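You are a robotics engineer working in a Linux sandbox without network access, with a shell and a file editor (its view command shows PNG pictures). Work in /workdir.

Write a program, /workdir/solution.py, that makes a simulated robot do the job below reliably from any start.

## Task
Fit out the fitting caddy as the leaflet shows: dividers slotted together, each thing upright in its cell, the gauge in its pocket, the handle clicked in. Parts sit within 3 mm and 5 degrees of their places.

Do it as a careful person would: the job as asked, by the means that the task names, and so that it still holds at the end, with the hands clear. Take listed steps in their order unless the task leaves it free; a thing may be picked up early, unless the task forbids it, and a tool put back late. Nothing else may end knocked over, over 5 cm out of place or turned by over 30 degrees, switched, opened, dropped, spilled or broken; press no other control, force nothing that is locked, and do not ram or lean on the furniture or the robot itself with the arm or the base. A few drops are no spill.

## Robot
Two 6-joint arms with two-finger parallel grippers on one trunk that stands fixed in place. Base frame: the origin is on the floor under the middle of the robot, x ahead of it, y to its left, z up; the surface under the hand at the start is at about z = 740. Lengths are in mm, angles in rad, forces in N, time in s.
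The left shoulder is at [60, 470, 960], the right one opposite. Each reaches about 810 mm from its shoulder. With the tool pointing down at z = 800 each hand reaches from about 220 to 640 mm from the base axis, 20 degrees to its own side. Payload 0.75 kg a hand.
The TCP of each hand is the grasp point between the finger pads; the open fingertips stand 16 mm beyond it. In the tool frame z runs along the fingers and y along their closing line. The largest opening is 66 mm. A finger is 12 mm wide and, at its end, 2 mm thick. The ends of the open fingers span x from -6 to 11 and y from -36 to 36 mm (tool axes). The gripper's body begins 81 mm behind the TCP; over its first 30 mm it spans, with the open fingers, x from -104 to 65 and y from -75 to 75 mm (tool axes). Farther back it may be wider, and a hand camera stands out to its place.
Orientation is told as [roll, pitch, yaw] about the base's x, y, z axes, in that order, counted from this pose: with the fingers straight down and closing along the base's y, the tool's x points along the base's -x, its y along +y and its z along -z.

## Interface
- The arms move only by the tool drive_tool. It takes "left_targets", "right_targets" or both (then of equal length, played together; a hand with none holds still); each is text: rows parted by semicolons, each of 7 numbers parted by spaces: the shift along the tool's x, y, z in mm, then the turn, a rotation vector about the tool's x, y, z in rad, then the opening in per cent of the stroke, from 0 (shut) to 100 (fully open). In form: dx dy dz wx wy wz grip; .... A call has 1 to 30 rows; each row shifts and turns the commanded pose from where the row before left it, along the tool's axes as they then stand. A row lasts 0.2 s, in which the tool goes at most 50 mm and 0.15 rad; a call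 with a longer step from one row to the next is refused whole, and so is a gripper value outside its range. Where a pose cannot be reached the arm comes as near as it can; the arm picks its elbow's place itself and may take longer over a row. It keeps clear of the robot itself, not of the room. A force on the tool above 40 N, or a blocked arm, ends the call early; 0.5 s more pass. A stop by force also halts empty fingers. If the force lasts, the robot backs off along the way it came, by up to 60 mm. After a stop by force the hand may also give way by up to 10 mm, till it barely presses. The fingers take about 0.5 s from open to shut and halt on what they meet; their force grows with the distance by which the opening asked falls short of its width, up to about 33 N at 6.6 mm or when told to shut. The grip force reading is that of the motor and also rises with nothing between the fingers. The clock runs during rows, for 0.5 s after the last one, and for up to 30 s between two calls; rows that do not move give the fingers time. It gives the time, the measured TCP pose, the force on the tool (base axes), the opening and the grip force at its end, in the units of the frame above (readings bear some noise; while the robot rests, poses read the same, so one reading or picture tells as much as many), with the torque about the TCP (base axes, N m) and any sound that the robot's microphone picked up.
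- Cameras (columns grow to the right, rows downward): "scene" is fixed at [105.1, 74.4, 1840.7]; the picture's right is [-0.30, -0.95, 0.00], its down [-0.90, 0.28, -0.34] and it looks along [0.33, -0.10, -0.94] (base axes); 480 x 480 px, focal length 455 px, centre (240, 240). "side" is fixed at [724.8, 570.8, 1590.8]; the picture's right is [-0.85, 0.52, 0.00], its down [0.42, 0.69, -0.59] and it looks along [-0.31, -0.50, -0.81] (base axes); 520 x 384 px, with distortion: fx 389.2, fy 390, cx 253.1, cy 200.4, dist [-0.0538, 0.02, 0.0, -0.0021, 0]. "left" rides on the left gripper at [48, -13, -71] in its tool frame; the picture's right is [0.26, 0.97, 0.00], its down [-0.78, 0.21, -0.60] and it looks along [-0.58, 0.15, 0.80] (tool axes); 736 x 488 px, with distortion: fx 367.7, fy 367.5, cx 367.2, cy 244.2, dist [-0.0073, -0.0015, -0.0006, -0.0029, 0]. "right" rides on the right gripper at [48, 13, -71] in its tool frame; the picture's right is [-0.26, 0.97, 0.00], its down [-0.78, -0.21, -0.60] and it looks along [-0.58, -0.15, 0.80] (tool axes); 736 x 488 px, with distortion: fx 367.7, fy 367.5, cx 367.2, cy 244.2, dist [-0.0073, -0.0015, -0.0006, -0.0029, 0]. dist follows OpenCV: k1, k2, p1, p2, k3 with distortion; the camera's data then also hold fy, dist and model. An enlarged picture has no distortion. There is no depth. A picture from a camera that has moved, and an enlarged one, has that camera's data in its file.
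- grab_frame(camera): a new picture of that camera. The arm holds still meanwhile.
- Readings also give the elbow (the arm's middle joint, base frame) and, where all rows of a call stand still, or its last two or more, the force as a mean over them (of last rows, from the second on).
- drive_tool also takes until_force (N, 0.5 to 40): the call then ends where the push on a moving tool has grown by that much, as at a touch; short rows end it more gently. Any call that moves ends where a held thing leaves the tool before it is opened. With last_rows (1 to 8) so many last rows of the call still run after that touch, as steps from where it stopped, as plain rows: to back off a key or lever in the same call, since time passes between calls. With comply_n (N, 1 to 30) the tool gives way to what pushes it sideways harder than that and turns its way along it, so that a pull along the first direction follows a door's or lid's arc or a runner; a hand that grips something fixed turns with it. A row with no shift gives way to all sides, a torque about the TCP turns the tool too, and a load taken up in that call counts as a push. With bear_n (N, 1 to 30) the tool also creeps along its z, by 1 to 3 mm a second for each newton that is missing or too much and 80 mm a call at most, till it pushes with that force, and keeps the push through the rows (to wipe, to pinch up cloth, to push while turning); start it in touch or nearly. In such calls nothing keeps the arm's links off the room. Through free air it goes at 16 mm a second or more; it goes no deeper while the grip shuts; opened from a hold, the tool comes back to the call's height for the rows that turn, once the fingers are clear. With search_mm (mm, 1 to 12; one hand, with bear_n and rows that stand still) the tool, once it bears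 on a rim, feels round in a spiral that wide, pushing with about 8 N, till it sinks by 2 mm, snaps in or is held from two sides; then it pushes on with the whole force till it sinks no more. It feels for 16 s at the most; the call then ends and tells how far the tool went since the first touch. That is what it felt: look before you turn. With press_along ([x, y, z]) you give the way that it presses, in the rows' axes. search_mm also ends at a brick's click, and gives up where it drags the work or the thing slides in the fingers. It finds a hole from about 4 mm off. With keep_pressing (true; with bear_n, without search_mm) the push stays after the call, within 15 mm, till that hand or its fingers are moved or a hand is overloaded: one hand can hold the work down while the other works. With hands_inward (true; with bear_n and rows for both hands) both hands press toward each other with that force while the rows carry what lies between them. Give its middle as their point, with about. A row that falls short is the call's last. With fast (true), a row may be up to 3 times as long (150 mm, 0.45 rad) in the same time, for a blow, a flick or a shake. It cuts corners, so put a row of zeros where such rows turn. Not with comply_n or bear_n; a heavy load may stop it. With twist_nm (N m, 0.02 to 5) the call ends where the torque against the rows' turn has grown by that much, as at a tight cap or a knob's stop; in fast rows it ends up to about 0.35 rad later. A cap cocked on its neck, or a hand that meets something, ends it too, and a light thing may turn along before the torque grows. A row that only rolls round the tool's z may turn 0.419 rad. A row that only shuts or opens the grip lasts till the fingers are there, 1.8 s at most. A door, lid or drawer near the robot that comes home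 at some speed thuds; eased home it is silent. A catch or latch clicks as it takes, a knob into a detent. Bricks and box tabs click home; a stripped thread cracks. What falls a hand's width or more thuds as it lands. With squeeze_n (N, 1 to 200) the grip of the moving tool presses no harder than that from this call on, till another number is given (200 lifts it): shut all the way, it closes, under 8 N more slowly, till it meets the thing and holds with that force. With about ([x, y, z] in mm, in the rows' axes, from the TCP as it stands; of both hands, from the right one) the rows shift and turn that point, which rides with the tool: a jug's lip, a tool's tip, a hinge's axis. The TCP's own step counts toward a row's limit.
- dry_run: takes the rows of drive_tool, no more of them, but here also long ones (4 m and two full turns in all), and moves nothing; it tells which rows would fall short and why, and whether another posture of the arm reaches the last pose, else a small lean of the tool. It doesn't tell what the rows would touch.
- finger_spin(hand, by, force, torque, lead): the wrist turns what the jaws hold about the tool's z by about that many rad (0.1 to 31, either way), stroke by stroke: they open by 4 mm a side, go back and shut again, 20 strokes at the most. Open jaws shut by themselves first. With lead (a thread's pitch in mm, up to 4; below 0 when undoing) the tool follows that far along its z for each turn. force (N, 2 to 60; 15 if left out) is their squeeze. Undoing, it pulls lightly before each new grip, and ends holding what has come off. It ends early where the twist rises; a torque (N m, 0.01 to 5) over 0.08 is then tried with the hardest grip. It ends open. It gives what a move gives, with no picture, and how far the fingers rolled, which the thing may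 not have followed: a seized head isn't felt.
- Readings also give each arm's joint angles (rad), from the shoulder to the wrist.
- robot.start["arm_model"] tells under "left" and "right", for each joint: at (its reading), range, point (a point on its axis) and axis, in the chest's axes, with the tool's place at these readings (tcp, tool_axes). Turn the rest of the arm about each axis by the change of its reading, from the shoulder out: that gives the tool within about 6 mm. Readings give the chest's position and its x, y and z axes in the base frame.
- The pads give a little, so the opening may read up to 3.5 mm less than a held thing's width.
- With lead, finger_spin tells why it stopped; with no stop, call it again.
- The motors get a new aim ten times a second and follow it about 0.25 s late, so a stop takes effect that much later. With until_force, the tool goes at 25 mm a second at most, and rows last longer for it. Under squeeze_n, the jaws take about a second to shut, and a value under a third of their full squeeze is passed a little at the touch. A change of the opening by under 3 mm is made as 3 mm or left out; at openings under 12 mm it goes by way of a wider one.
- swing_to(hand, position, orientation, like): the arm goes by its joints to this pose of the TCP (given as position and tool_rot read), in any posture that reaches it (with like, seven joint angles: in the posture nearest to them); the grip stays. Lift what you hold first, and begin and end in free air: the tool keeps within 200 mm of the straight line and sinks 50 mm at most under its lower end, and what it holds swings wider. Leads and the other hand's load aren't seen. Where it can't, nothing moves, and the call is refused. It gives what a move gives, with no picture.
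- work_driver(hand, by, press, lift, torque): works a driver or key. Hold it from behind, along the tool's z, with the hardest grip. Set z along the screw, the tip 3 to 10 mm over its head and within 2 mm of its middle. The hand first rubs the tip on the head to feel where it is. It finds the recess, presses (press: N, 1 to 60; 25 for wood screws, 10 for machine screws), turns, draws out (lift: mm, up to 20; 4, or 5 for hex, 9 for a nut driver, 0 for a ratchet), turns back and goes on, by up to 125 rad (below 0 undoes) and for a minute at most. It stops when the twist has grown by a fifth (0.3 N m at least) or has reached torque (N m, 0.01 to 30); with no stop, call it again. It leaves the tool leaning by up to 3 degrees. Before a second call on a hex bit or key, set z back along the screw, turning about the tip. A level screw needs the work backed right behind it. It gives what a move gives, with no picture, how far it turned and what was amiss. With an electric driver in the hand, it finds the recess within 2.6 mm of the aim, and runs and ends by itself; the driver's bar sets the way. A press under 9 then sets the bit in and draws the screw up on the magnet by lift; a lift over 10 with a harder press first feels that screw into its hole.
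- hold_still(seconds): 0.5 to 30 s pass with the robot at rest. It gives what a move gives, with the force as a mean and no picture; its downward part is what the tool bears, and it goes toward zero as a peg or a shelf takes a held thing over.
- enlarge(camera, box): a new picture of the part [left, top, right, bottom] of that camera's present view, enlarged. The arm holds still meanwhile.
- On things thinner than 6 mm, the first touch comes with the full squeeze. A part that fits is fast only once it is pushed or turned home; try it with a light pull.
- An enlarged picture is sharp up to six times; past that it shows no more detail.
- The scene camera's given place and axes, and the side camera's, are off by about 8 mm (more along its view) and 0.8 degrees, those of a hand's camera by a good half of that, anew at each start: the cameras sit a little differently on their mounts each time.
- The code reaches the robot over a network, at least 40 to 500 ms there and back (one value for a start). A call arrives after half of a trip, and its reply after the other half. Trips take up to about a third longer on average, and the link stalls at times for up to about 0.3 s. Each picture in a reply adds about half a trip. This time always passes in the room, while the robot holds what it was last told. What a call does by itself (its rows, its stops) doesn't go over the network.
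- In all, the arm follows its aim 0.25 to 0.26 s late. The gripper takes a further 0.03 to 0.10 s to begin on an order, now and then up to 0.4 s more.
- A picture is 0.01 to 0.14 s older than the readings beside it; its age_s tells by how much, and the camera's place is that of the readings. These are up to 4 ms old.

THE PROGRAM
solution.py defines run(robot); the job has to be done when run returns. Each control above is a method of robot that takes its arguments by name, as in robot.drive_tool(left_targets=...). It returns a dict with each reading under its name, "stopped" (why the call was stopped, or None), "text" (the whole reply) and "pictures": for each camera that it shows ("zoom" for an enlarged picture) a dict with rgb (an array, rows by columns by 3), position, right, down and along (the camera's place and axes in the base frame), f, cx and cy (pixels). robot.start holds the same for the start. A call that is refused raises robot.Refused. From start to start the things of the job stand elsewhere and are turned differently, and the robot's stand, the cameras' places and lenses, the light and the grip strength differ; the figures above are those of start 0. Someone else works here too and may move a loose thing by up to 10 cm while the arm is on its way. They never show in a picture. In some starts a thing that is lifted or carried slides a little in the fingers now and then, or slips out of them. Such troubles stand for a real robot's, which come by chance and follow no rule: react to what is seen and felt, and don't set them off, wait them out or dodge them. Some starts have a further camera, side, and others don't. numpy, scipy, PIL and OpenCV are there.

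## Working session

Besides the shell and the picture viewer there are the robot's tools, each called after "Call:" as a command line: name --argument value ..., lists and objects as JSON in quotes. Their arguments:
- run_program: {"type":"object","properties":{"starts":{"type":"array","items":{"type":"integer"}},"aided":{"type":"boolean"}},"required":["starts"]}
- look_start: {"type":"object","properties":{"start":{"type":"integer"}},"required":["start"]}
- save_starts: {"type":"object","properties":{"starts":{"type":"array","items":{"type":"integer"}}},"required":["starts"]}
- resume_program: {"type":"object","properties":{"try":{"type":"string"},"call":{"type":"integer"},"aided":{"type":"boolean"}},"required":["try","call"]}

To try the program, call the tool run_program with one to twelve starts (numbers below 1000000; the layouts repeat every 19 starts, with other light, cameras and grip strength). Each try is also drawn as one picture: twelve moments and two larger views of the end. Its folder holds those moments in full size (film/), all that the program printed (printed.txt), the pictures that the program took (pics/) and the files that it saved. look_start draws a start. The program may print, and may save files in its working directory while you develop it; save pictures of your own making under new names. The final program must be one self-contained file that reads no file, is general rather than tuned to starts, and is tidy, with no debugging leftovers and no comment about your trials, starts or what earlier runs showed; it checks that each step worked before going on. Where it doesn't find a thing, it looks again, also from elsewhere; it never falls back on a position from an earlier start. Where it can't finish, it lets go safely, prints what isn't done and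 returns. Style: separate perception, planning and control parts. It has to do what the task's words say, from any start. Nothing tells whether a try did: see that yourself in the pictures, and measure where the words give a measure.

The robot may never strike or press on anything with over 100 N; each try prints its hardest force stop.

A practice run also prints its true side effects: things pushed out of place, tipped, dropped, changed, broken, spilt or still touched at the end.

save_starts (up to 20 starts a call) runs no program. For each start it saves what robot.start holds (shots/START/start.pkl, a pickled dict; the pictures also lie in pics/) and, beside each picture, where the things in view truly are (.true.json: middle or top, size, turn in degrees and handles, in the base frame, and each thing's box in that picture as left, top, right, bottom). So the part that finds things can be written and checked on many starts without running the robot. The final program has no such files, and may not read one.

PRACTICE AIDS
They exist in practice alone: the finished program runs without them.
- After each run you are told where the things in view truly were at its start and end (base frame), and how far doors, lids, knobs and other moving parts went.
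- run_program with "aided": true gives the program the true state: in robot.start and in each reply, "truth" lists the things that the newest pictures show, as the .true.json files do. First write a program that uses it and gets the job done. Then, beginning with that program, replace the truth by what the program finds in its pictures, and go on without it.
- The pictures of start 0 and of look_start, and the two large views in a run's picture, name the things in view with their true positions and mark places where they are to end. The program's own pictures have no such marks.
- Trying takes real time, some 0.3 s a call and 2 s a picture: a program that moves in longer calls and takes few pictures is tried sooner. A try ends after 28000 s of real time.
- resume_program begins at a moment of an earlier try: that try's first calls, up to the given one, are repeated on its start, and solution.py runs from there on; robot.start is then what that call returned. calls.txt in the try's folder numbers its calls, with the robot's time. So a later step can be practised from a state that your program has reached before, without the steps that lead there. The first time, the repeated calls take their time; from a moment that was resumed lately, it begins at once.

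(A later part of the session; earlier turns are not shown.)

```bash
cd /workdir && cat lib/job.py && wc -l lib/*.py
```

```text
from plan import *

# ======================================================================================
# The job: skills made of looking, planning and moving, and the order in which they are used.
# ======================================================================================

TURNED_AWAY = 0.9                                                   # turns a parked arm out of the overhead view
SCOUTED = [(x, y) for y in (0, 220, 440) for x in (330, 560)]       # on an arm's own side


def misplacement(part, goal):
    """The twist from the nearest twin of the goal to the part, in that twin's axes."""
    local = inv(goal) @ part.T
    yaw = yaw_of(local)
    twin = upright(0, 0, 0, yaw - (wrap(yaw, part.period) if part.period else 0))
    return twist_between(np.eye(4), inv(twin) @ local)


def in_cell(thing, goal):
    """Whether the thing's foot is down in the cell that has the goal for its middle."""
    return norm(thing.p - goal[:3, 3]) < 14 and tilt_of(thing.T) < 12 * DEG


def righted(part):
    """The pose that a part takes between the fingers if it only leans."""
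    held = part.parent is not None and not isinstance(part.parent, Part)
    return part.T if held or lying(part.T) else upright(*part.p, yaw_of(part.T))


class Skills:
    def __init__(self, robot):
        self.link, self.kit = Link(robot), Kit()
        self.arms = [Arm(self.link, name) for name in ('left', 'right')]
        self.eyes = Eyes(self.link, self.kit, self.arms)
        self.planner = Planner(self.kit, self.eyes)
        self.rack_drawn = 0.0

    def holder(self, part):
        return next((arm for arm in self.arms if arm.held is part), None)

    def parking(self, arm):
        return arm.kinematics.inverse(leaning(-0.5 * arm.side, 0, (170, 475 * arm.side, 1120)))

    def park(self, arm):
        if abs(arm.q - self.parking(arm)).max() > 0.1:
            self.travel(arm, self.parking(arm))

    def travel(self, arm, goal):
        other = self.planner.other(arm)
        free = other.held or self.planner.apart(arm, goal, arm.hand_at(goal), (other.hand, other.limbs)) > 60
        legs = self.planner.route(arm, goal) if free else None
        if legs is None and not other.held and abs(other.q - self.parking(other)).max() > 0.1:
            way_out = self.planner.route(other, self.parking(other))
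            if way_out is not None:
                other.run(way_out)
                legs = self.planner.route(arm, goal)
        if legs is None:
            raise Trouble(f'no free way for the {arm.name} hand')
        arm.run(legs)

    def reach(self, arm, goal):
        """Travel with an empty hand, open so that its camera sees."""
        arm.opening = STROKE
        self.travel(arm, goal)

    def see(self, arm, part, observer=None, loose=1.0):
        if self.holder(part):
            hand = part.parent
            freedom = spread([1, 0.4, 1], [1, 1.2, 0.7], hand.T[:3, :3], hand.p - part.p)
        else:
            freedom = freedom_at_rest(part)
        if not self.eyes.look(arm, part, observer, loose * freedom):
            raise Trouble(f'the {part.name} is not where it should be')

    def approach(self, arm, part, grip):
        """Look at the part from above, lower the open fingers to it, and look again."""
        def goal():
            return righted(part) @ grip

        giver = self.holder(part)
        self.reach(arm, arm.joints_for(above(goal(), HOVER)))
        try:
            self.see(arm, part, giver, 2.0 if giver else 1.0)
        except Trouble:
            if not giver:
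                self.eyes.refute(part)
            raise
        arm.opening = self.planner.opening(arm, part, goal(), part.play[0])
        arm.glide(above(goal(), 25))
        if not arm.lower(goal()):
            raise Trouble(f'the fingers landed on something at the {part.name}')
        for _ in range(3):
            arm.settle(arm.joints_for(goal()), [PADS], 1.3, 3)
            self.see(arm, part, giver, 0.6)
            if norm(apply(arm.hand.T, PADS) - apply(goal(), PADS)) < 2.2:
                break

    def grasp(self, arm, part, grip):
        self.approach(arm, part, grip)
        if lying(part.T) and isinstance(part, Plate):
            arm.glide(shift(0, 0, -5) @ arm.hand.T, 2.0, False)     # till the fingertips touch what it lies on
            arm.press(arm.q, -2 * Z)
        arm.set_opening(0, part.squeeze)
        part.T = righted(part)
        if not arm.grips(part):
            raise Trouble(f'the fingers did not shut on the {part.name}')

    def take(self, arm, part, grip, lift=HOVER):
        giver = self.holder(part)
        self.grasp(arm, part, grip)
        part.ride(arm.hand)
        # The fingers have centred the part, and turned it flat between them.
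        part.set_local(nudged(inv(grip), twist_between(inv(grip), part.local) * [1, 0, 1, 0, 1, 0]))
        arm.held = part
        if giver:
            giver.held = None
            giver.set_opening(giver.gap + 20)
            giver.glide(giver.hand.T @ shift(0, 0, -RETREAT))
        arm.rise(lift)

    def hand_over(self, giver, part):
        """Hold the part out upright, and take it from above with the other hand; tell whether there is a way to."""
        way = self.planner.meeting(giver, part)
        if way.arm:
            self.travel(giver, giver.joints_for(way.goal @ inv(part.local)))
            part.T = part.T @ way.start
            self.take(way.arm, part, way.grip)
            self.park(giver)
        return way.arm is not None

    def let_go(self, arm, support):
        part, arm.held = arm.held, None
        part.ride(support)
        arm.set_opening(self.planner.opening(arm, part, arm.hand.T, 20))

    def slide_rack(self, distance):
        """Slide the rack along itself, by the plate in it that is easiest to reach."""
        rack = self.kit.rack
        options = [(self.planner.cheapest(plate, righted(plate), None), plate) for plate in self.eyes.family(rack)[1:]]
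        if not options:
            raise Hopeless('the rack has no plate to be held by')
        way, plate = min(options, key=lambda option: option[0].cost + option[1].p[0] / 100)
        if way.arm is None:
            raise Trouble('the rack is out of reach')
        plate.T, arm = way.start, way.arm
        self.grasp(arm, plate, way.grip)
        before = rack.p
        rack.ride(arm.hand)
        try:
            arm.glide(shift(*(distance * rack.T[:3, 1] + 1.5 * Z)) @ arm.hand.T, 4.0, False)
        finally:
            rack.ride(None)
            rack.T = upright(*rack.p[:2], TABLE, yaw_of(rack.T))
            self.rack_drawn += (rack.p - before) @ rack.T[:3, 1]
        arm.set_opening(plate.width + plate.play[0])
        arm.rise(HOVER)
        self.see(arm, rack, loose=2.0)

    def bring(self, arm, part, T):
        """Carry the held part to T, and have it watched."""
        self.travel(arm, arm.joints_for(T @ inv(part.local)))
        return self.watch(arm, part, T)

    def watch(self, arm, part, T):
        """Have the other hand watch the held part come down from T; tell that hand, if it can."""
        observer = self.planner.other(arm)
        view = self.planner.viewpoint(observer, part, shift(0, 0, TABLE + FLOOR - T[2, 3]) @ T)
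        if view is None:
            return None
        if view is not observer.q:
            self.reach(observer, view)
        return observer

    def set_down(self, arm, part, support, place):
        """Stand a thing at its place in the caddy, or (with no support) on the table."""
        def goal():
            return support.T @ place if support else place

        def hand_for(height):
            return shift(0, 0, height) @ goal() @ inv(part.local)

        foot = [part.local[:3, 3]]
        if support and in_cell(part, goal()):
            observer = self.watch(arm, part, goal())
        else:
            observer = self.bring(arm, part, shift(0, 0, 65 if support else 40) @ goal())
            self.see(arm, part, observer, 2.0)
            arm.glide(hand_for(36))
            arm.settle(arm.joints_for(hand_for(36)), foot, 2.0, 4)
            if not arm.lower(hand_for(5)):
                raise Trouble(f'the {part.name} caught on something')
        self.see(arm, part, observer)
        for _ in range(5):
            if support:
                arm.settle(arm.joints_for(hand_for(5)), foot, 0.8, 4)
            arm.glide(hand_for(-1), 3.0, False)
            self.see(arm, part, observer)
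            miss = misplacement(part, goal())
            if not support or (norm(miss[:2]) < 1.5 and abs(miss[5]) < 2.5 * DEG):
                break
            arm.glide(hand_for(5), 3.0)
        self.let_go(arm, support)
        part.T = upright(*part.p[:2], goal()[2, 3], yaw_of(part.T))
        arm.rise(HOVER)
        self.see(arm, part, observer)

    def slot_in(self, arm, part, place):
        """Put a plate or the handle in by one end first. That end gropes for its slot short of its
        place and is pushed home, which lines up the other; this sways a little as it comes down."""
        caddy = self.kit.caddy
        end = np.sign((arm.kinematics.shoulder - caddy.p) @ (caddy.T @ place)[:3, 0])
        tips = np.array([[end * part.tip, 0, 0], [-end * part.tip, 0, 0]])

        def part_at(height, slant, along, aside=0.0, sway=0.0):
            tip = tips[0] + [end * along, aside, RIM + height - place[2, 3]]
            return caddy.T @ place @ pose(turn((Y * end * slant + Z * sway) / (2 * part.tip)), tip) @ shift(*-tips[0])

        def hand_for(*stage):
            return part_at(*stage) @ inv(part.local)

        def measure(loose=1.0):
            """For both ends: how far they are along the slot, beside it, and above the rim."""
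            self.see(arm, part, observer, loose)
            return (apply(inv(caddy.T @ place) @ part.T, tips) - tips) * [end, 1, 1] + [0, 0, place[2, 3] - RIM]

        def move_through(stages):
            arm.trace(between(arm.hand.T, hand_for(*stages[0]), 1.5) + [hand_for(*stage) for stage in stages[1:]])

        observer = self.bring(arm, part, part_at(40, 9, 0))
        ends = measure(2.0)
        for _ in range(10):
            if ends[:, 2].max() < -2.5:
                break
            if ends[0, 2] < -2.5:
                sways = 2.0 * np.sin(np.arange(14) * np.pi / 2) * (np.arange(14) < 12)
                move_through(np.c_[np.linspace((-5, 9, part.setback, 0), (-11, 2, part.setback, 0), 14), sways])
            else:
                poised = (4, 9, -part.setback)
                arm.glide(hand_for(*poised))
                for _ in range(3):
                    arm.settle(arm.joints_for(hand_for(*poised)), apply(part.local, tips), 0.7)
                    if abs(measure()[:, :2] - [-part.setback, 0]).max() < 1.1:
                        break
                stages = np.linspace((0, 9, -part.setback, 0), (-6, 10, -part.setback, 0), 22)
                phase = np.arange(18) * 2 * np.pi / 4.5
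                spiral = np.c_[np.cos(phase), np.sin(phase)] * np.linspace(0.3, 1, 18)[:, None]
                stages[2:20, 2:] += spiral * part.groping
                move_through(stages)
            ends = measure()
        else:
            raise Trouble(f'the {part.name} does not go in')
        arm.lower(hand_for(place[2, 3] - RIM - 1.5, 0, 0), False)
        measure()
        self.let_go(arm, caddy)
        arm.rise(HOVER)
        self.see(arm, part, observer, 2.0)

    def click_in(self):
        """Set the fingertips astride the handle's bar, and press ever harder until it clicks."""
        handle = self.kit.handle
        arm, grip = self.planner.astride(handle)
        self.approach(arm, handle, grip)
        arm.set_opening(handle.width / 2 + 1, handle.squeeze)
        arm.glide(above(handle.T @ grip, -11), 2.0, False)
        touch = arm.q
        for force in range(6, 40, 5):
            arm.press(touch, -force * Z)
            if self.link.clicked:
                break
        arm.press(touch, 0 * Z)
        arm.rise(HOVER)
        if not self.link.clicked:
            raise Trouble('the handle has not clicked')

    def put_aside(self, arm):
        """Let go of the held part on a free spot of the table, or else on what lies under it."""
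        part = arm.held
        with contextlib.suppress(Trouble):
            goals = (self.planner.spot_for(arm, part, rest) for rest in (np.eye(4), part.rests[-1]))
            for goal in [goal for goal in goals if goal is not None][:1]:
                self.travel(arm, arm.joints_for(shift(0, 0, HOVER) @ goal @ inv(part.local)))
        with contextlib.suppress(Trouble):
            arm.lower(shift(0, 0, TABLE - corners(part)[:, 2].min()) @ arm.hand.T, False)
        self.let_go(arm, None)
        self.eyes.forget(part)
        arm.rise(HOVER)


class Job(Skills):
    def __init__(self, robot):
        super().__init__(robot)
        self.troubled = False

    def insist(self, step, done, tries=9):
        """Repeat the step until it is done, and recover from trouble in between; tell whether it is."""
        for _ in range(tries):
            try:
                if self.troubled:
                    self.recover()
                if done():
                    return True
                step()
            except Hopeless as trouble:
                print(f'Giving up a step: {trouble}.')
                break
            except (Trouble, np.linalg.LinAlgError) as trouble:
                print(f'Trying again: {trouble}.')
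                self.troubled = True
        return done()

    def once(self, step):
        """Get through the step once without trouble."""
        passed = []
        return self.insist(lambda: passed.append(step()), lambda: bool(passed), 3)

    def overhead_views(self):
        """Pictures of the whole table, taken while the free arms are parked and turned away from it."""
        free = [arm for arm in self.arms if not arm.held]
        for arm in free:
            self.park(arm)
            arm.turn_waist(TURNED_AWAY * arm.side)
        views = self.eyes.overhead_views()
        for arm in free:
            arm.turn_waist(-TURNED_AWAY * arm.side)
        return views

    def survey(self):
        for arm in self.arms:
            arm.swing(self.parking(arm))
            self.eyes.calibrate(arm)
        views = self.overhead_views()
        self.eyes.find(self.eyes.missing(), views)
        if not self.eyes.known:
            raise Trouble('nothing is seen on the table')
        self.eyes.level_overhead(views)
        self.eyes.register()
        self.planner.table = ConvexHull(np.vstack([corners(part)[:, :2] for part in self.eyes.standing()]))

    def review(self):
        """Look at everything anew from above."""
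        views = self.overhead_views()
        self.eyes.confirm(views)
        self.eyes.find(self.eyes.missing(), views)

    def seek(self, part):
        """Look for a missing part from above, and then through the hands' cameras."""
        self.review()
        for arm, (x, y) in itertools.product(self.arms, SCOUTED):
            if part in self.eyes.known:
                return
            viewpoint = None if arm.held else self.planner.overview(arm, np.array([x, y * arm.side, TABLE]))
            if viewpoint is not None:
                self.reach(arm, viewpoint)
                view = self.eyes.view(arm.name)
                self.eyes.locate(arm, view, np.linalg.cholesky(arm.doubt))
                self.eyes.find(part.chain()[-1:], [view])
        if part not in self.eyes.known:
            raise Hopeless(f'the {part.name} was not found')

    def recover(self):
        """After trouble: get the hands free, and find out where everything is."""
        for arm in self.arms:
            if arm.held is self.kit.handle and self.link.clicked or arm.held in self.kit.things and self.handle_in():
                self.let_go(arm, self.kit.caddy)
            if arm.held and not arm.grips(arm.held):
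                self.eyes.forget(arm.held)
                arm.held = None
            if not arm.held and arm.opening < 1:
                arm.set_opening(arm.gap + 10)
            if arm.hand.p[2] < TABLE + 160:
                arm.rise(min(HOVER, TABLE + 170 - arm.hand.p[2]))
            if arm.overturned:
                arm.rise(2 * HOVER)
                arm.swing(arm.q)
        self.troubled = False
        self.review()

    def handle_in(self):
        return self.kit.handle.parent is self.kit.caddy

    def seated(self, part):
        if part.parent is not self.kit.caddy or part not in self.eyes.known:
            return False
        # Parts are set with a margin; once the handle is in, they are touched only if they are out of bounds.
        play = 6 if part is self.kit.handle else 3 if self.handle_in() else 2.2
        miss = misplacement(part, self.kit.caddy.T @ part.place)
        return norm(miss[:3] + np.cross(miss[3:], part.height / 2 * Z)) < play and norm(miss[3:]) < 4.5 * DEG

    def in_place(self, part):
        if part is self.kit.handle:
            return self.handle_in() and self.link.clicked
        return self.seated(part) and part in self.eyes.measured

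    def move_part(self, part):
        """One carry: to the part's place, or to a spot from where it gets there better."""
        part.T = righted(part)
        if part.parent is self.kit.rack:
            distance = self.planner.rack_slide(part)
            if distance:
                self.slide_rack(distance)
        way, direct = self.planner.next_transfer(part)
        if way.arm is None:
            self.eyes.refute(part)
            raise Trouble(f'no hand can take the {part.name} where it seems to be')
        part.T, to_caddy = way.start, inv(self.kit.caddy.T)
        self.link.clicked &= part is not self.kit.handle
        self.take(way.arm, part, way.grip)
        if direct:
            self.place(way.arm, part, to_caddy @ way.goal)
        elif way.goal is not None:
            self.set_down(way.arm, part, None, way.goal)

    def centre(self, thing):
        """Set a thing that stands in its cell in the middle of it, without lifting it out."""
        caddy, goal = self.kit.caddy, self.kit.caddy.T @ thing.place
        way = self.planner.cheapest(thing, righted(thing), None)
        if way.arm is None:
            raise Hopeless(f'no hand can take the {thing.name} in its cell')
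        thing.T = way.start
        turned = yaw_of(inv(goal) @ thing.T) - misplacement(thing, goal)[5]
        self.take(way.arm, thing, way.grip, 5.0)
        self.set_down(way.arm, thing, caddy, thing.place @ upright(0, 0, 0, turned))

    def carry_on(self, arm, part):
        """Bring a held part to its place; if this grip can't, stand it on the table, pass it on or put it down."""
        caddy = self.kit.caddy
        goal = self.planner.nearest_twin(arm, part, caddy.T @ part.place)
        spot = self.planner.spot_for(arm, part, np.eye(4)) if goal is None and part in self.kit.things else None
        if goal is not None:
            self.place(arm, part, inv(caddy.T) @ goal)
        elif spot is not None:
            self.set_down(arm, part, None, spot)
        elif not self.hand_over(arm, part):
            self.put_aside(arm)

    def place(self, arm, part, place):
        if part in self.kit.things:
            self.set_down(arm, part, self.kit.caddy, place)
        else:
            self.slot_in(arm, part, place)

    def advance(self, part):
        """Do what comes next for this part."""
        caddy = self.kit.caddy
        if caddy not in self.eyes.known or part not in self.eyes.known:
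            self.seek(part if caddy in self.eyes.known else caddy)
        elif self.holder(part):
            self.carry_on(self.holder(part), part)
        elif part is self.kit.handle and self.seated(part):
            self.click_in()
        elif part in self.kit.things and in_cell(part, caddy.T @ part.place):
            self.centre(part)
        elif part in self.kit.things and self.handle_in():
            raise Hopeless(f'the handle is in the way of the {part.name}')
        else:
            if not self.eyes.glance():
                self.review()
            if part in self.eyes.known:
                self.move_part(part)

    def empty_hands(self):
        for arm in self.arms:
            if arm.held:
                self.once(lambda: arm.held and self.put_aside(arm))

    def fit(self, parts):
        """Bring the parts to their places, as far as that can be done."""
        for part in parts:
            self.insist(lambda: self.advance(part), lambda: self.in_place(part))
            self.empty_hands()
            if part in self.kit.dividers and not self.in_place(part):
                raise Hopeless('the other parts depend on the dividers')

    def inspect(self):
        """Measure what is in the caddy, with both hands' cameras."""
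        watchers = []
        self.withdraw()
        for arm in self.arms:
            viewpoint = self.planner.overview(arm, self.kit.caddy.p + 40 * Z)
            if viewpoint is not None:
                self.reach(arm, viewpoint)
                watchers.append(arm)
        for part in self.eyes.inspect(watchers):
            self.eyes.forget(part)

    def withdraw(self):
        for arm in self.arms:
            self.park(arm)

    def work(self):
        if not self.once(self.survey):
            return
        for part in self.eyes.missing():
            self.insist(lambda: self.seek(part), lambda: part in self.eyes.known, 2)
        self.assemble()

    def assemble(self):
        kit = self.kit
        self.fit(kit.dividers + kit.things)
        self.once(self.inspect)
        self.fit(kit.things)
        self.insist(lambda: self.slide_rack(-self.rack_drawn), lambda: abs(self.rack_drawn) < 30, 3)
        self.fit([kit.gauge, kit.handle])
        self.once(self.inspect)
        self.fit(kit.things + [kit.gauge, kit.handle])


def run(robot):
    job = Job(robot)
    try:
        job.work()
    except Exception as trouble:
        print(f'Stopping: {trouble}.')
    job.empty_hands()
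    job.once(job.withdraw)
    undone = [part.name for part in job.kit.steps if not job.in_place(part)]
    print(f'Not in place: {", ".join(undone)}.' if undone else 'The caddy is fitted out.')
   218 lib/arm.py
    90 lib/base.py
   107 lib/dbg.py
    50 lib/dev.py
    28 lib/drop.py
   234 lib/eyes.py
   190 lib/find.py
   293 lib/fit.py
   138 lib/geom.py
   517 lib/job.py
   134 lib/kin.py
   214 lib/parts.py
   366 lib/plan.py
    42 lib/rec.py
   154 lib/solids.py
  2775 total
```

```bash
cd /workdir && cat lib/plan.py
```

```text
from eyes import *

# ======================================================================================
# Planning: room for the hand, grips, routes, and where the other hand watches from.
# ======================================================================================

PADS = np.array([3.5, 0, 9])            # where the fingers bear on a thing, in the tool's frame
LEANS = np.array([0, 12, -12, 21, -21, 28, 35, 41]) * DEG
MEETING_PLACES = [upright(x, y, TABLE + 215, yaw * DEG)         # where one hand may hold a part out to the other
                  for x in (310, 380) for y in (-90, 0, 90) for yaw in range(0, 360, 30)]
LEAFLET = np.array([-np.sin(60 * DEG), 0, np.cos(60 * DEG)])    # the normal of its leaning face
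HOVER = 45.0                            # how high over a part the hand comes and goes
RETREAT = 90.0                          # how far a hand draws back from a part that it has passed on
CRUISING_ROOM = 36.0                    # the soft arms stray this far at the most while they travel
HANDING_OVER = 3.0                      # what it costs to pass a thing on by way of the table

# `start` and `goal` are the twins of the part's poses for which the grip holds.
Transfer = collections.namedtuple('Transfer', 'cost arm grip start goal')


@functools.lru_cache(maxsize=None)
def hand_points(gap, side):
    """Points on the hand, and the room that each should keep for what isn't known of its turn."""
    clouds = [along_edges(solid.points, 4 if solid.material == 'finger' else 16) for solid in hand_solids(gap, side)]
    points = np.vstack(clouds)
    points = points[np.unique((points / 2.5).round(), axis=0, return_index=True)[1]]
    return points, 0.05 * np.maximum(-points[:, 2], 0)


def leaning(yaw, lean, point=(0, 0, 0)):
    """The hand with its pads at the point, turned by the yaw, its fingers leaning toward +x."""
    R = turn(Z * yaw) @ turn(-Y * lean) @ DOWN
    return pose(R, point - R @ PADS)


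def twins(part, T):
    """The poses in which the part looks as it does at T."""
    return [T @ upright(0, 0, 0, yaw) for yaw in np.arange(0, 2 * np.pi - 0.01, part.period or 15 * DEG)]


class Planner:
    def __init__(self, kit, eyes):
        self.kit, self.eyes, self.arms = kit, eyes, eyes.arms
        self.table = None                   # an outline within which there surely is table

    def other(self, arm):
        return self.arms[1 - self.arms.index(arm)]

    def obstacles(self, arm, without=None):
        parts = [part for part in self.eyes.known if part is not without and arm.hand not in part.chain()]
        return parts + [self.eyes.platform] + [self.other(arm).hand] * (self.other(arm).held is not None)

    def room(self, points, margins, bodies, reach, limit=25.0):
        """The least distance of the points from the bodies, the table and the leaflet, which may
        stand just behind the handle's stand or behind x = reach."""
        foot = np.array([max(reach + 35, self.kit.stand.p[0] + 60), 0, TABLE])
        behind = np.maximum((points - foot) @ LEAFLET, points[:, 2] - 1015)
        least = min(limit, (np.minimum(points[:, 2] - TABLE, behind) - margins).min())
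        low, high = points.min(0), points.max(0)
        for body in bodies:
            centre = apply(body.T, body.centre)
            if norm(centre - np.clip(centre, low, high)) > body.radius + least + 8:
                continue
            near = norm(points - centre, axis=1) < body.radius + least + margins
            if isinstance(body, Part):
                near &= points[:, 2] < corners(body)[:, 2].max() + least + margins
            if near.any():
                least = min(least, (body.distance(points[near]) - margins[near]).min())
        return least

    def hand_room(self, arm, T, gap, bodies, reach, limit=25.0):
        points, margins = hand_points(round(gap), arm.side)
        return self.room(apply(T, points), margins, bodies, reach, limit)

    def pose_cost(self, arm, T, gap, bodies):
        """How awkward it is to have the hand there; infinite where it can't be."""
        if arm.kinematics.ease(arm.kinematics.inverse(T)) < -0.05:
            return np.inf
        q = arm.joints_for(T)
        ease = min(arm.kinematics.ease(q), arm.kinematics.ease(arm.joints_for(shift(0, 0, 50) @ T)) + 0.03)
        room = self.hand_room(arm, T, gap, bodies, T[0, 3], 12.0) if ease > 0.05 else -1
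        if room < 0:
            return np.inf
        return (max(0.3 - ease, 0) / 0.12) ** 2 + (4 / (room + 1)) ** 2 + 0.3 * q[FOREARM] ** 2 + 0.12 * q[ROLL] ** 2

    def opening(self, arm, part, T, play):
        """How wide the fingers may stand around the part, with the hand at T."""
        bodies = self.obstacles(arm, part)
        gaps = np.minimum(part.breadth(inv(part.T) @ T) + np.linspace(play, 5, 7), STROKE)
        return next((gap for gap in gaps if self.hand_room(arm, T, gap, bodies, T[0, 3]) > 1.5), gaps[-1])

    def nearest_twin(self, arm, part, goal):
        """The twin of the goal to which the hand brings the held part most easily, if it can."""
        bodies, gap = self.obstacles(arm), part.width + part.play[1]
        options = [(self.pose_cost(arm, T @ inv(part.local), gap, bodies), norm(rotvec((inv(part.T) @ T)[:3, :3])), T)
                   for T in twins(part, goal)]
        cost, _, twin = min(options, key=lambda option: option[:2])
        return twin if np.isfinite(cost) else None

    def astride(self, handle):
        """The arm that best presses on the handle's bar, and its pose just above that in the handle's frame."""
        options, rolls = [], (0, 15 * DEG, -15 * DEG)
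        for arm, twin, lean, roll in itertools.product(self.arms, twins(handle, np.eye(4)), LEANS, rolls):
            grip = twin @ pose(turn(X * roll), BAR * Z) @ leaning(0, lean, 24 * Z)
            cost = self.pose_cost(arm, handle.T @ grip, STROKE, self.obstacles(arm, handle))
            options.append((cost + (lean / (25 * DEG)) ** 2 + (roll / (15 * DEG)) ** 2, arm, grip))
        cost, arm, grip = min(options, key=lambda option: option[0])
        if np.isinf(cost):
            raise Trouble('the handle is out of reach')
        return arm, grip

    def grips(self, part, places):
        """Poses of the hand in the frame of the upright part, each with its cost."""
        return [((np.hypot(lean, roll) / (25 * DEG)) ** 2 + abs(x) / 40 + 1.5 * (depth < max(part.grip_depths)),
                 pose(turn(X * roll), (x, 0, part.grip_height)) @ leaning(0, lean) @ shift(0, 0, depth))
                for lean, x, roll, depth in itertools.product(LEANS, places, part.grip_rolls, part.grip_depths)]

    def side_grips(self, part):
        """The same for a part that lies; the fingertips stop just above what it lies on."""
        options = []
        for (x, z, yaw), lean in itertools.product(part.side_grips, LEANS):
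            hand = leaning(yaw, lean)
            hand[2, 3] -= apply(hand, hand_points(STROKE, 1)[0])[:, 2].min() + min(part.width / 2 - 2, 12)
            options.append(((lean / (20 * DEG)) ** 2 + abs(x) / 40, pose(turn(X * np.pi / 2), (x, 0, z)) @ hand))
        return options

    def easiest(self, arm, part, T, grip, play, bodies):
        """The twin of the pose T at which the grip is least awkward, with its cost first."""
        gap = part.breadth(grip) + play
        return min(((self.pose_cost(arm, twin @ grip, gap, bodies), twin) for twin in twins(part, T)),
                   key=lambda option: option[0])

    def transfer(self, arm, part, start, goal, bound=np.inf):
        """The best way, if any costs less than the bound, for this arm to bring the part from the
        start to the goal (None: only to take hold of it)."""
        bodies, best = self.obstacles(arm, part), Transfer(bound, None, None, None, None)
        cramped = part.parent is self.kit.caddy or lying(start)
        stops = [(start, part.play[int(cramped)])] + [(goal, part.play[1])] * (goal is not None)
        grips = self.side_grips(part) if lying(start) else self.grips(part, part.grip_places)
        for cost, grip in sorted(grips, key=lambda option: option[0]):
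            ends = [None, None]
            for k, (T, play) in reversed(list(enumerate(stops))):
                if cost < best.cost:
                    extra, ends[k] = self.easiest(arm, part, T, grip, play, bodies)
                    cost += extra
            if cost < best.cost:
                best = Transfer(cost, arm, grip, *ends)
        return best

    def cheapest(self, part, start, goal, bound=np.inf):
        best = Transfer(bound, None, None, None, None)
        for arm in sorted(self.arms, key=lambda arm: norm(arm.kinematics.shoulder - start[:3, 3])):
            best = min(best, self.transfer(arm, part, start, goal, best.cost), key=lambda way: way.cost)
        return best

    def next_transfer(self, part):
        """Straight to the part's place (True); else to a spot on the table where it is taken anew,
        or, for a part that lies, only into the air, for the other hand to bring it to its place."""
        goal = self.kit.caddy.T @ part.place
        if lying(part.T):
            options = [(self.transfer(arm, part, part.T, None), self.transfer(self.other(arm), part, goal, None, 8.0))
                       for arm in self.arms]
            return min(options, key=lambda ways: ways[0].cost + ways[1].cost)[0], False
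        best, direct = self.cheapest(part, part.T, goal), True
        if part in self.kit.things and best.cost > HANDING_OVER + 2:
            for spot in self.free_spots(part)[:3 if np.isfinite(best.cost) else 6]:
                second = self.cheapest(part, spot, goal, best.cost - HANDING_OVER)
                if second.arm:
                    first = self.cheapest(part, part.T, spot, best.cost - HANDING_OVER - second.cost)
                    if first.arm:
                        best, direct = first._replace(cost=first.cost + second.cost + HANDING_OVER), False
        return best, direct

    def onward_grips(self, giver, part):
        """The best grips for the other hand on a part that the giver holds. If that hand can't bring it to
        its place either, it is to keep out at one end of a long part, so that the giver can take that back."""
        taker, options = self.other(giver), []
        bodies, holder = self.obstacles(giver), Body('hand', giver.hand.solids, inv(part.local))
        points, margins = hand_points(round(min(part.width + part.play[0], STROKE)), taker.side)
        opened = hand_points(STROKE, taker.side)[0][::3]
        for cost, grip in self.grips(part, {*part.grip_places, *(x for x, _, _ in part.side_grips)}):
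            onward = self.easiest(taker, part, self.kit.caddy.T @ part.place, grip, part.play[1], bodies)[0]
            cost += min(onward, 30 - isinstance(part, Slotted) * min(abs(apply(grip, -100 * Z)[0]), 110) / 8)
            for twin in twins(part, np.eye(4)):
                room = (holder.distance(apply(twin @ grip, points)) - margins).min()
                if room > 2 and holder.distance(apply(above(twin @ grip, HOVER), opened)).min() > 24:
                    options.append((cost + (8 / room) ** 2, twin, grip))
        return sorted(options, key=lambda option: option[0])[:80]

    def meeting(self, giver, part):
        """Where the giver best holds the part out (as `goal`), and how the other hand takes it there
        (`start` is the twin, in the part's frame, for which the grip holds)."""
        taker, bodies, best = self.other(giver), self.obstacles(giver), Transfer(np.inf, None, None, None, None)
        options = self.onward_grips(giver, part)
        for place in MEETING_PLACES:
            T = place @ shift(0, 0, -part.grip_height)
            hand = T @ inv(part.local)
            holding = sum(self.pose_cost(giver, hand @ shift(0, 0, -way), giver.gap, bodies) for way in (0, RETREAT))
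            for cost, twin, grip in options:
                if holding + cost >= best.cost:
                    break
                taking = T @ twin @ grip
                cost += holding + self.pose_cost(taker, taking, STROKE, bodies)
                if cost < best.cost:
                    limbs = Body('arm', giver.limb_solids(giver.joints_for(hand)))
                    if self.apart(taker, taker.joints_for(taking), taking, [limbs]) > 50:
                        best = Transfer(cost, taker, grip, twin, T)
        return best

    def rack_slide(self, plate):
        """How far the rack has to slide along itself, toward the robot, to bring the plate well within reach."""
        rack, best = self.kit.rack, (np.inf, 0)
        home, others = rack.T, [body for body in self.obstacles(self.arms[0]) if rack not in body.chain()]
        for distance in np.array([0, 25, 45, 65, 90]) * -np.sign(home[0, 1]):
            rack.T = home @ shift(0, distance, 0)
            outline = np.vstack([along_edges(corners(part), 15) for part in self.eyes.family(rack)[1:]])
            if distance and min(body.distance(outline).min() for body in others) < 6:
                break
            cost = self.cheapest(plate, plate.T, self.kit.caddy.T @ plate.place).cost
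            best = min(best, (cost + (abs(distance) / 30 + 2) * (distance != 0), distance))
            if best[0] < abs(distance) / 30 + 3:
                break
        rack.T = home
        return best[1]

    def free_spots(self, part):
        """Poses on the table with room around them, first those that both arms reach best."""
        grid = np.array(list(itertools.product(range(240, 560, 15), range(-300, 300, 15), [TABLE + 4])), float)
        room = np.min([body.distance(grid) for body in self.obstacles(self.arms[0], part)], axis=0)
        edges = self.table.equations
        on_table = (grid[:, :2] @ edges[:, :2].T + edges[:, 2]).max(1) < -15
        reach = np.max([norm(grid - arm.kinematics.shoulder, axis=1) for arm in self.arms], axis=0)
        cost, spots = np.where(on_table & (room > part.length / 2 + 17), reach - 1.2 * np.minimum(room, 60), np.inf), []
        while np.isfinite(cost.min()) and len(spots) < 6:
            x, y, _ = point = grid[cost.argmin()]
            spots += [upright(x, y, TABLE, yaw_of(self.kit.caddy.T))]
            cost[norm(grid - point, axis=1) < 40] = np.inf
        return spots

    def spot_for(self, arm, part, rest):
        """A pose on a free spot, resting as told, to which the hand can bring the held part; if there is one."""
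        goals = (self.nearest_twin(arm, part, spot @ rest) for spot in self.free_spots(part))
        return next((goal for goal in goals if goal is not None), None)

    def route(self, arm, goal):
        """Legs of joint angles that take the hand, and what it holds, clear of everything to the goal."""
        kinematics, other = arm.kinematics, self.other(arm)
        points, margins = hand_points(round(max(arm.gap, arm.opening)), arm.side)
        if arm.held:
            cloud = apply(inv(arm.hand.T), along_edges(corners(arm.held), 15))
            points, margins = np.vstack([points, cloud]), np.r_[margins, 0.04 * norm(cloud, axis=1)]
        ends = [arm.q, goal]
        errors = [arm.error.predict(q)[0] for q in ends]
        reach = max(kinematics.forward(q)[0, 3] for q in ends)
        bodies, best = self.obstacles(arm), (-np.inf, None)

        def hand_at(q, share):
            return nudged(kinematics.forward(q), errors[0] + share * (errors[1] - errors[0]))

        def apart(q, share):
            return self.apart(arm, q, hand_at(q, share), (other.hand, other.limbs)) - 5

        def room(q, share):
            cloud = apply(hand_at(q, share), points)
            return min(self.room(cloud, margins, bodies, reach, CRUISING_ROOM), apart(q, share))

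        heights, least_ease = [kinematics.forward(q)[2, 3] for q in ends], min(0, *map(kinematics.ease, ends))
        for lift, tuck in itertools.product((0, 25, 50, 80, 120, 170, 240), (0, 120)):
            raised = [[lifted(kinematics, q, z) for z in np.linspace(0, max(min(heights) + lift - height, 0), 6)]
                      for q, height in zip(ends, heights)]
            way = blend(kinematics, raised[0][-1], raised[1][-1], tuck)
            if min(kinematics.ease(q) for q in raised[0] + raised[1] + way) < least_ease - 1e-6:
                continue
            least = min(room(q, k / len(way)) for k, q in enumerate(way))
            for share, leg in enumerate(raised):
                gaps = [apart(q, share) for q in leg]
                if min(gaps) < gaps[0] - 2:
                    least = min(least, *gaps)
            if least > best[0] + 2:
                best = (least, [leg for leg in (raised[0], way, raised[1][::-1]) if abs(leg[0] - leg[-1]).max() > 1e-3])
            if least > CRUISING_ROOM - 2:
                break
        return best[1] if best[0] > 12 else None

    def apart(self, arm, q, T, bodies):
        """The distance between the arm, at these joints with its hand at T, and the other arm's bodies."""
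        elbow, wrist = arm.kinematics.links(q)[1][[ELBOW, WRIST]]
        points = np.vstack([apply(T, hand_points(STROKE, arm.side)[0][::12]), np.linspace(elbow, wrist, 8)])
        margins = np.r_[np.zeros(len(points) - 8), np.full(8, 45)]
        return min((body.distance(points) - margins).min() for body in bodies)

    def aimed(self, arm, target, azimuth, elevation, distance):
        """Joint angles at which the arm's camera sees the target between its open fingers."""
        mount = arm.camera.local
        ray = turn(Z * azimuth) @ turn(-Y * elevation) @ -X
        sight = mount[:3, :3] @ window(arm)
        R = Rotation.align_vectors([ray, np.cross(Z, ray)], [sight, Y], [np.inf, 1])[0].as_matrix()
        return arm.joints_for(pose(R, target - distance * ray - R @ mount[:3, 3]))

    def clear(self, arm, q, other_bodies):
        T = arm.hand_at(q)
        return (arm.kinematics.ease(q) > 0.1 and self.hand_room(arm, T, STROKE, self.obstacles(arm), 0) > 20
                and self.apart(arm, q, T, other_bodies) > 70)

    def overview(self, arm, target):
        """Joint angles for a steep look at the target from the arm's own side, if there are any."""
        other, home = self.other(arm), arm.kinematics.shoulder - target
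        for elevation, distance, aside in itertools.product((62, 52, 42), (340, 420), (0, -25, 25)):
            azimuth = np.arctan2(home[1], home[0]) + aside * DEG * arm.side
            q = self.aimed(arm, target, azimuth, elevation * DEG, distance)
            if self.clear(arm, q, (other.hand, other.limbs)):
                return q
        return None

    def viewpoint(self, observer, part, T):
        """Joint angles from which the observer sees the caddy and the held part well, once that is at T."""
        worker, stages = self.other(observer), []
        for height in (12, 75):
            hand = shift(0, 0, height) @ T @ inv(part.local)
            stages += [Body('hand', worker.hand.solids, hand), Body('arm', worker.limb_solids(worker.joints_for(hand)))]
        marks = [apply(shift(0, 0, 25) @ T @ inv(part.T), along_edges(corners(part, 1), 25)),
                 along_edges(corners(self.kit.caddy)[1::2], 25)]
        target = (2 * marks[0].mean(0) + marks[1].mean(0)) / 3
        options = [observer.q] + [self.aimed(observer, target, azimuth * DEG * observer.side, elevation * DEG, distance)
                                  for azimuth in range(54, 200, 18)
                                  for elevation, distance in ((33, 440), (45, 420), (58, 400))]
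        best = (-np.inf, None)
        for q in options:
            hand = Body('hand', hand_solids(STROKE, observer.side), observer.hand_at(q))
            camera = hand.T @ observer.camera.local
            eye, ray = camera[:3, 3], unit(target - camera[:3, 3])
            in_sight = ray @ camera[:3, :3] @ window(observer) >= 0.96 and norm(eye - target) <= 520
            if not (in_sight and self.clear(observer, q, stages)):
                continue
            seen = [np.mean(cast(stages[:2] + [hand] + hiding, eye, unit(points - eye))[0] > norm(points - eye, axis=1))
                    for points, hiding in zip(marks, (self.obstacles(worker, part), []))]
            across = abs(ray @ T[:3, 1]) if part.radius > 60 else 0.55
            worth = seen[0] + 0.6 * seen[1] - 0.3 * abs(ray[2]) - 0.8 * (across - 0.55) ** 2 + 0.1 * (q is observer.q)
            best = max(best, (worth, q), key=lambda option: option[0])
        return best[1]


def window(arm):
    """The line of sight between the open fingers, in the camera's frame."""
    return unit([-0.09 * arm.side, 0.12, 1])


def lifted(kinematics, q, height):
    """The joints for the same pose higher up, drawn back as far as the arm's length demands."""
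    T, wrist = kinematics.forward(q), kinematics.links(q)[1][WRIST] - kinematics.shoulder
    level = np.sqrt(max(max(norm(wrist), 590) ** 2 - (wrist[2] + height) ** 2, 0))
    back = max(norm(wrist[:2]) - level, 0) * unit(wrist[:2])
    return kinematics.inverse(shift(*-back, height) @ T)


def blend(kinematics, a, b, tuck):
    """From joints a to joints b, starting and stopping gently: the wrist goes straight, or bowed
    toward the shoulder by `tuck`, while its own joints turn evenly."""
    start, end = (kinematics.links(q)[1][WRIST] for q in (a, b))
    inward = unit((kinematics.shoulder - (start + end) / 2) * (X + Y))
    count = int(max(norm(end - start) / 26, abs(b - a).max() / 0.09)) + 2
    way = []
    for share in (1 - np.cos(np.linspace(0, np.pi, count + 1))) / 2:
        wrist = start + share * (end - start) + inward * tuck * 4 * share * (1 - share)
        way.append(np.r_[kinematics.inverse(pose(DOWN, wrist - kinematics.HAND * Z))[:3], (a + share * (b - a))[3:]])
    return way
```

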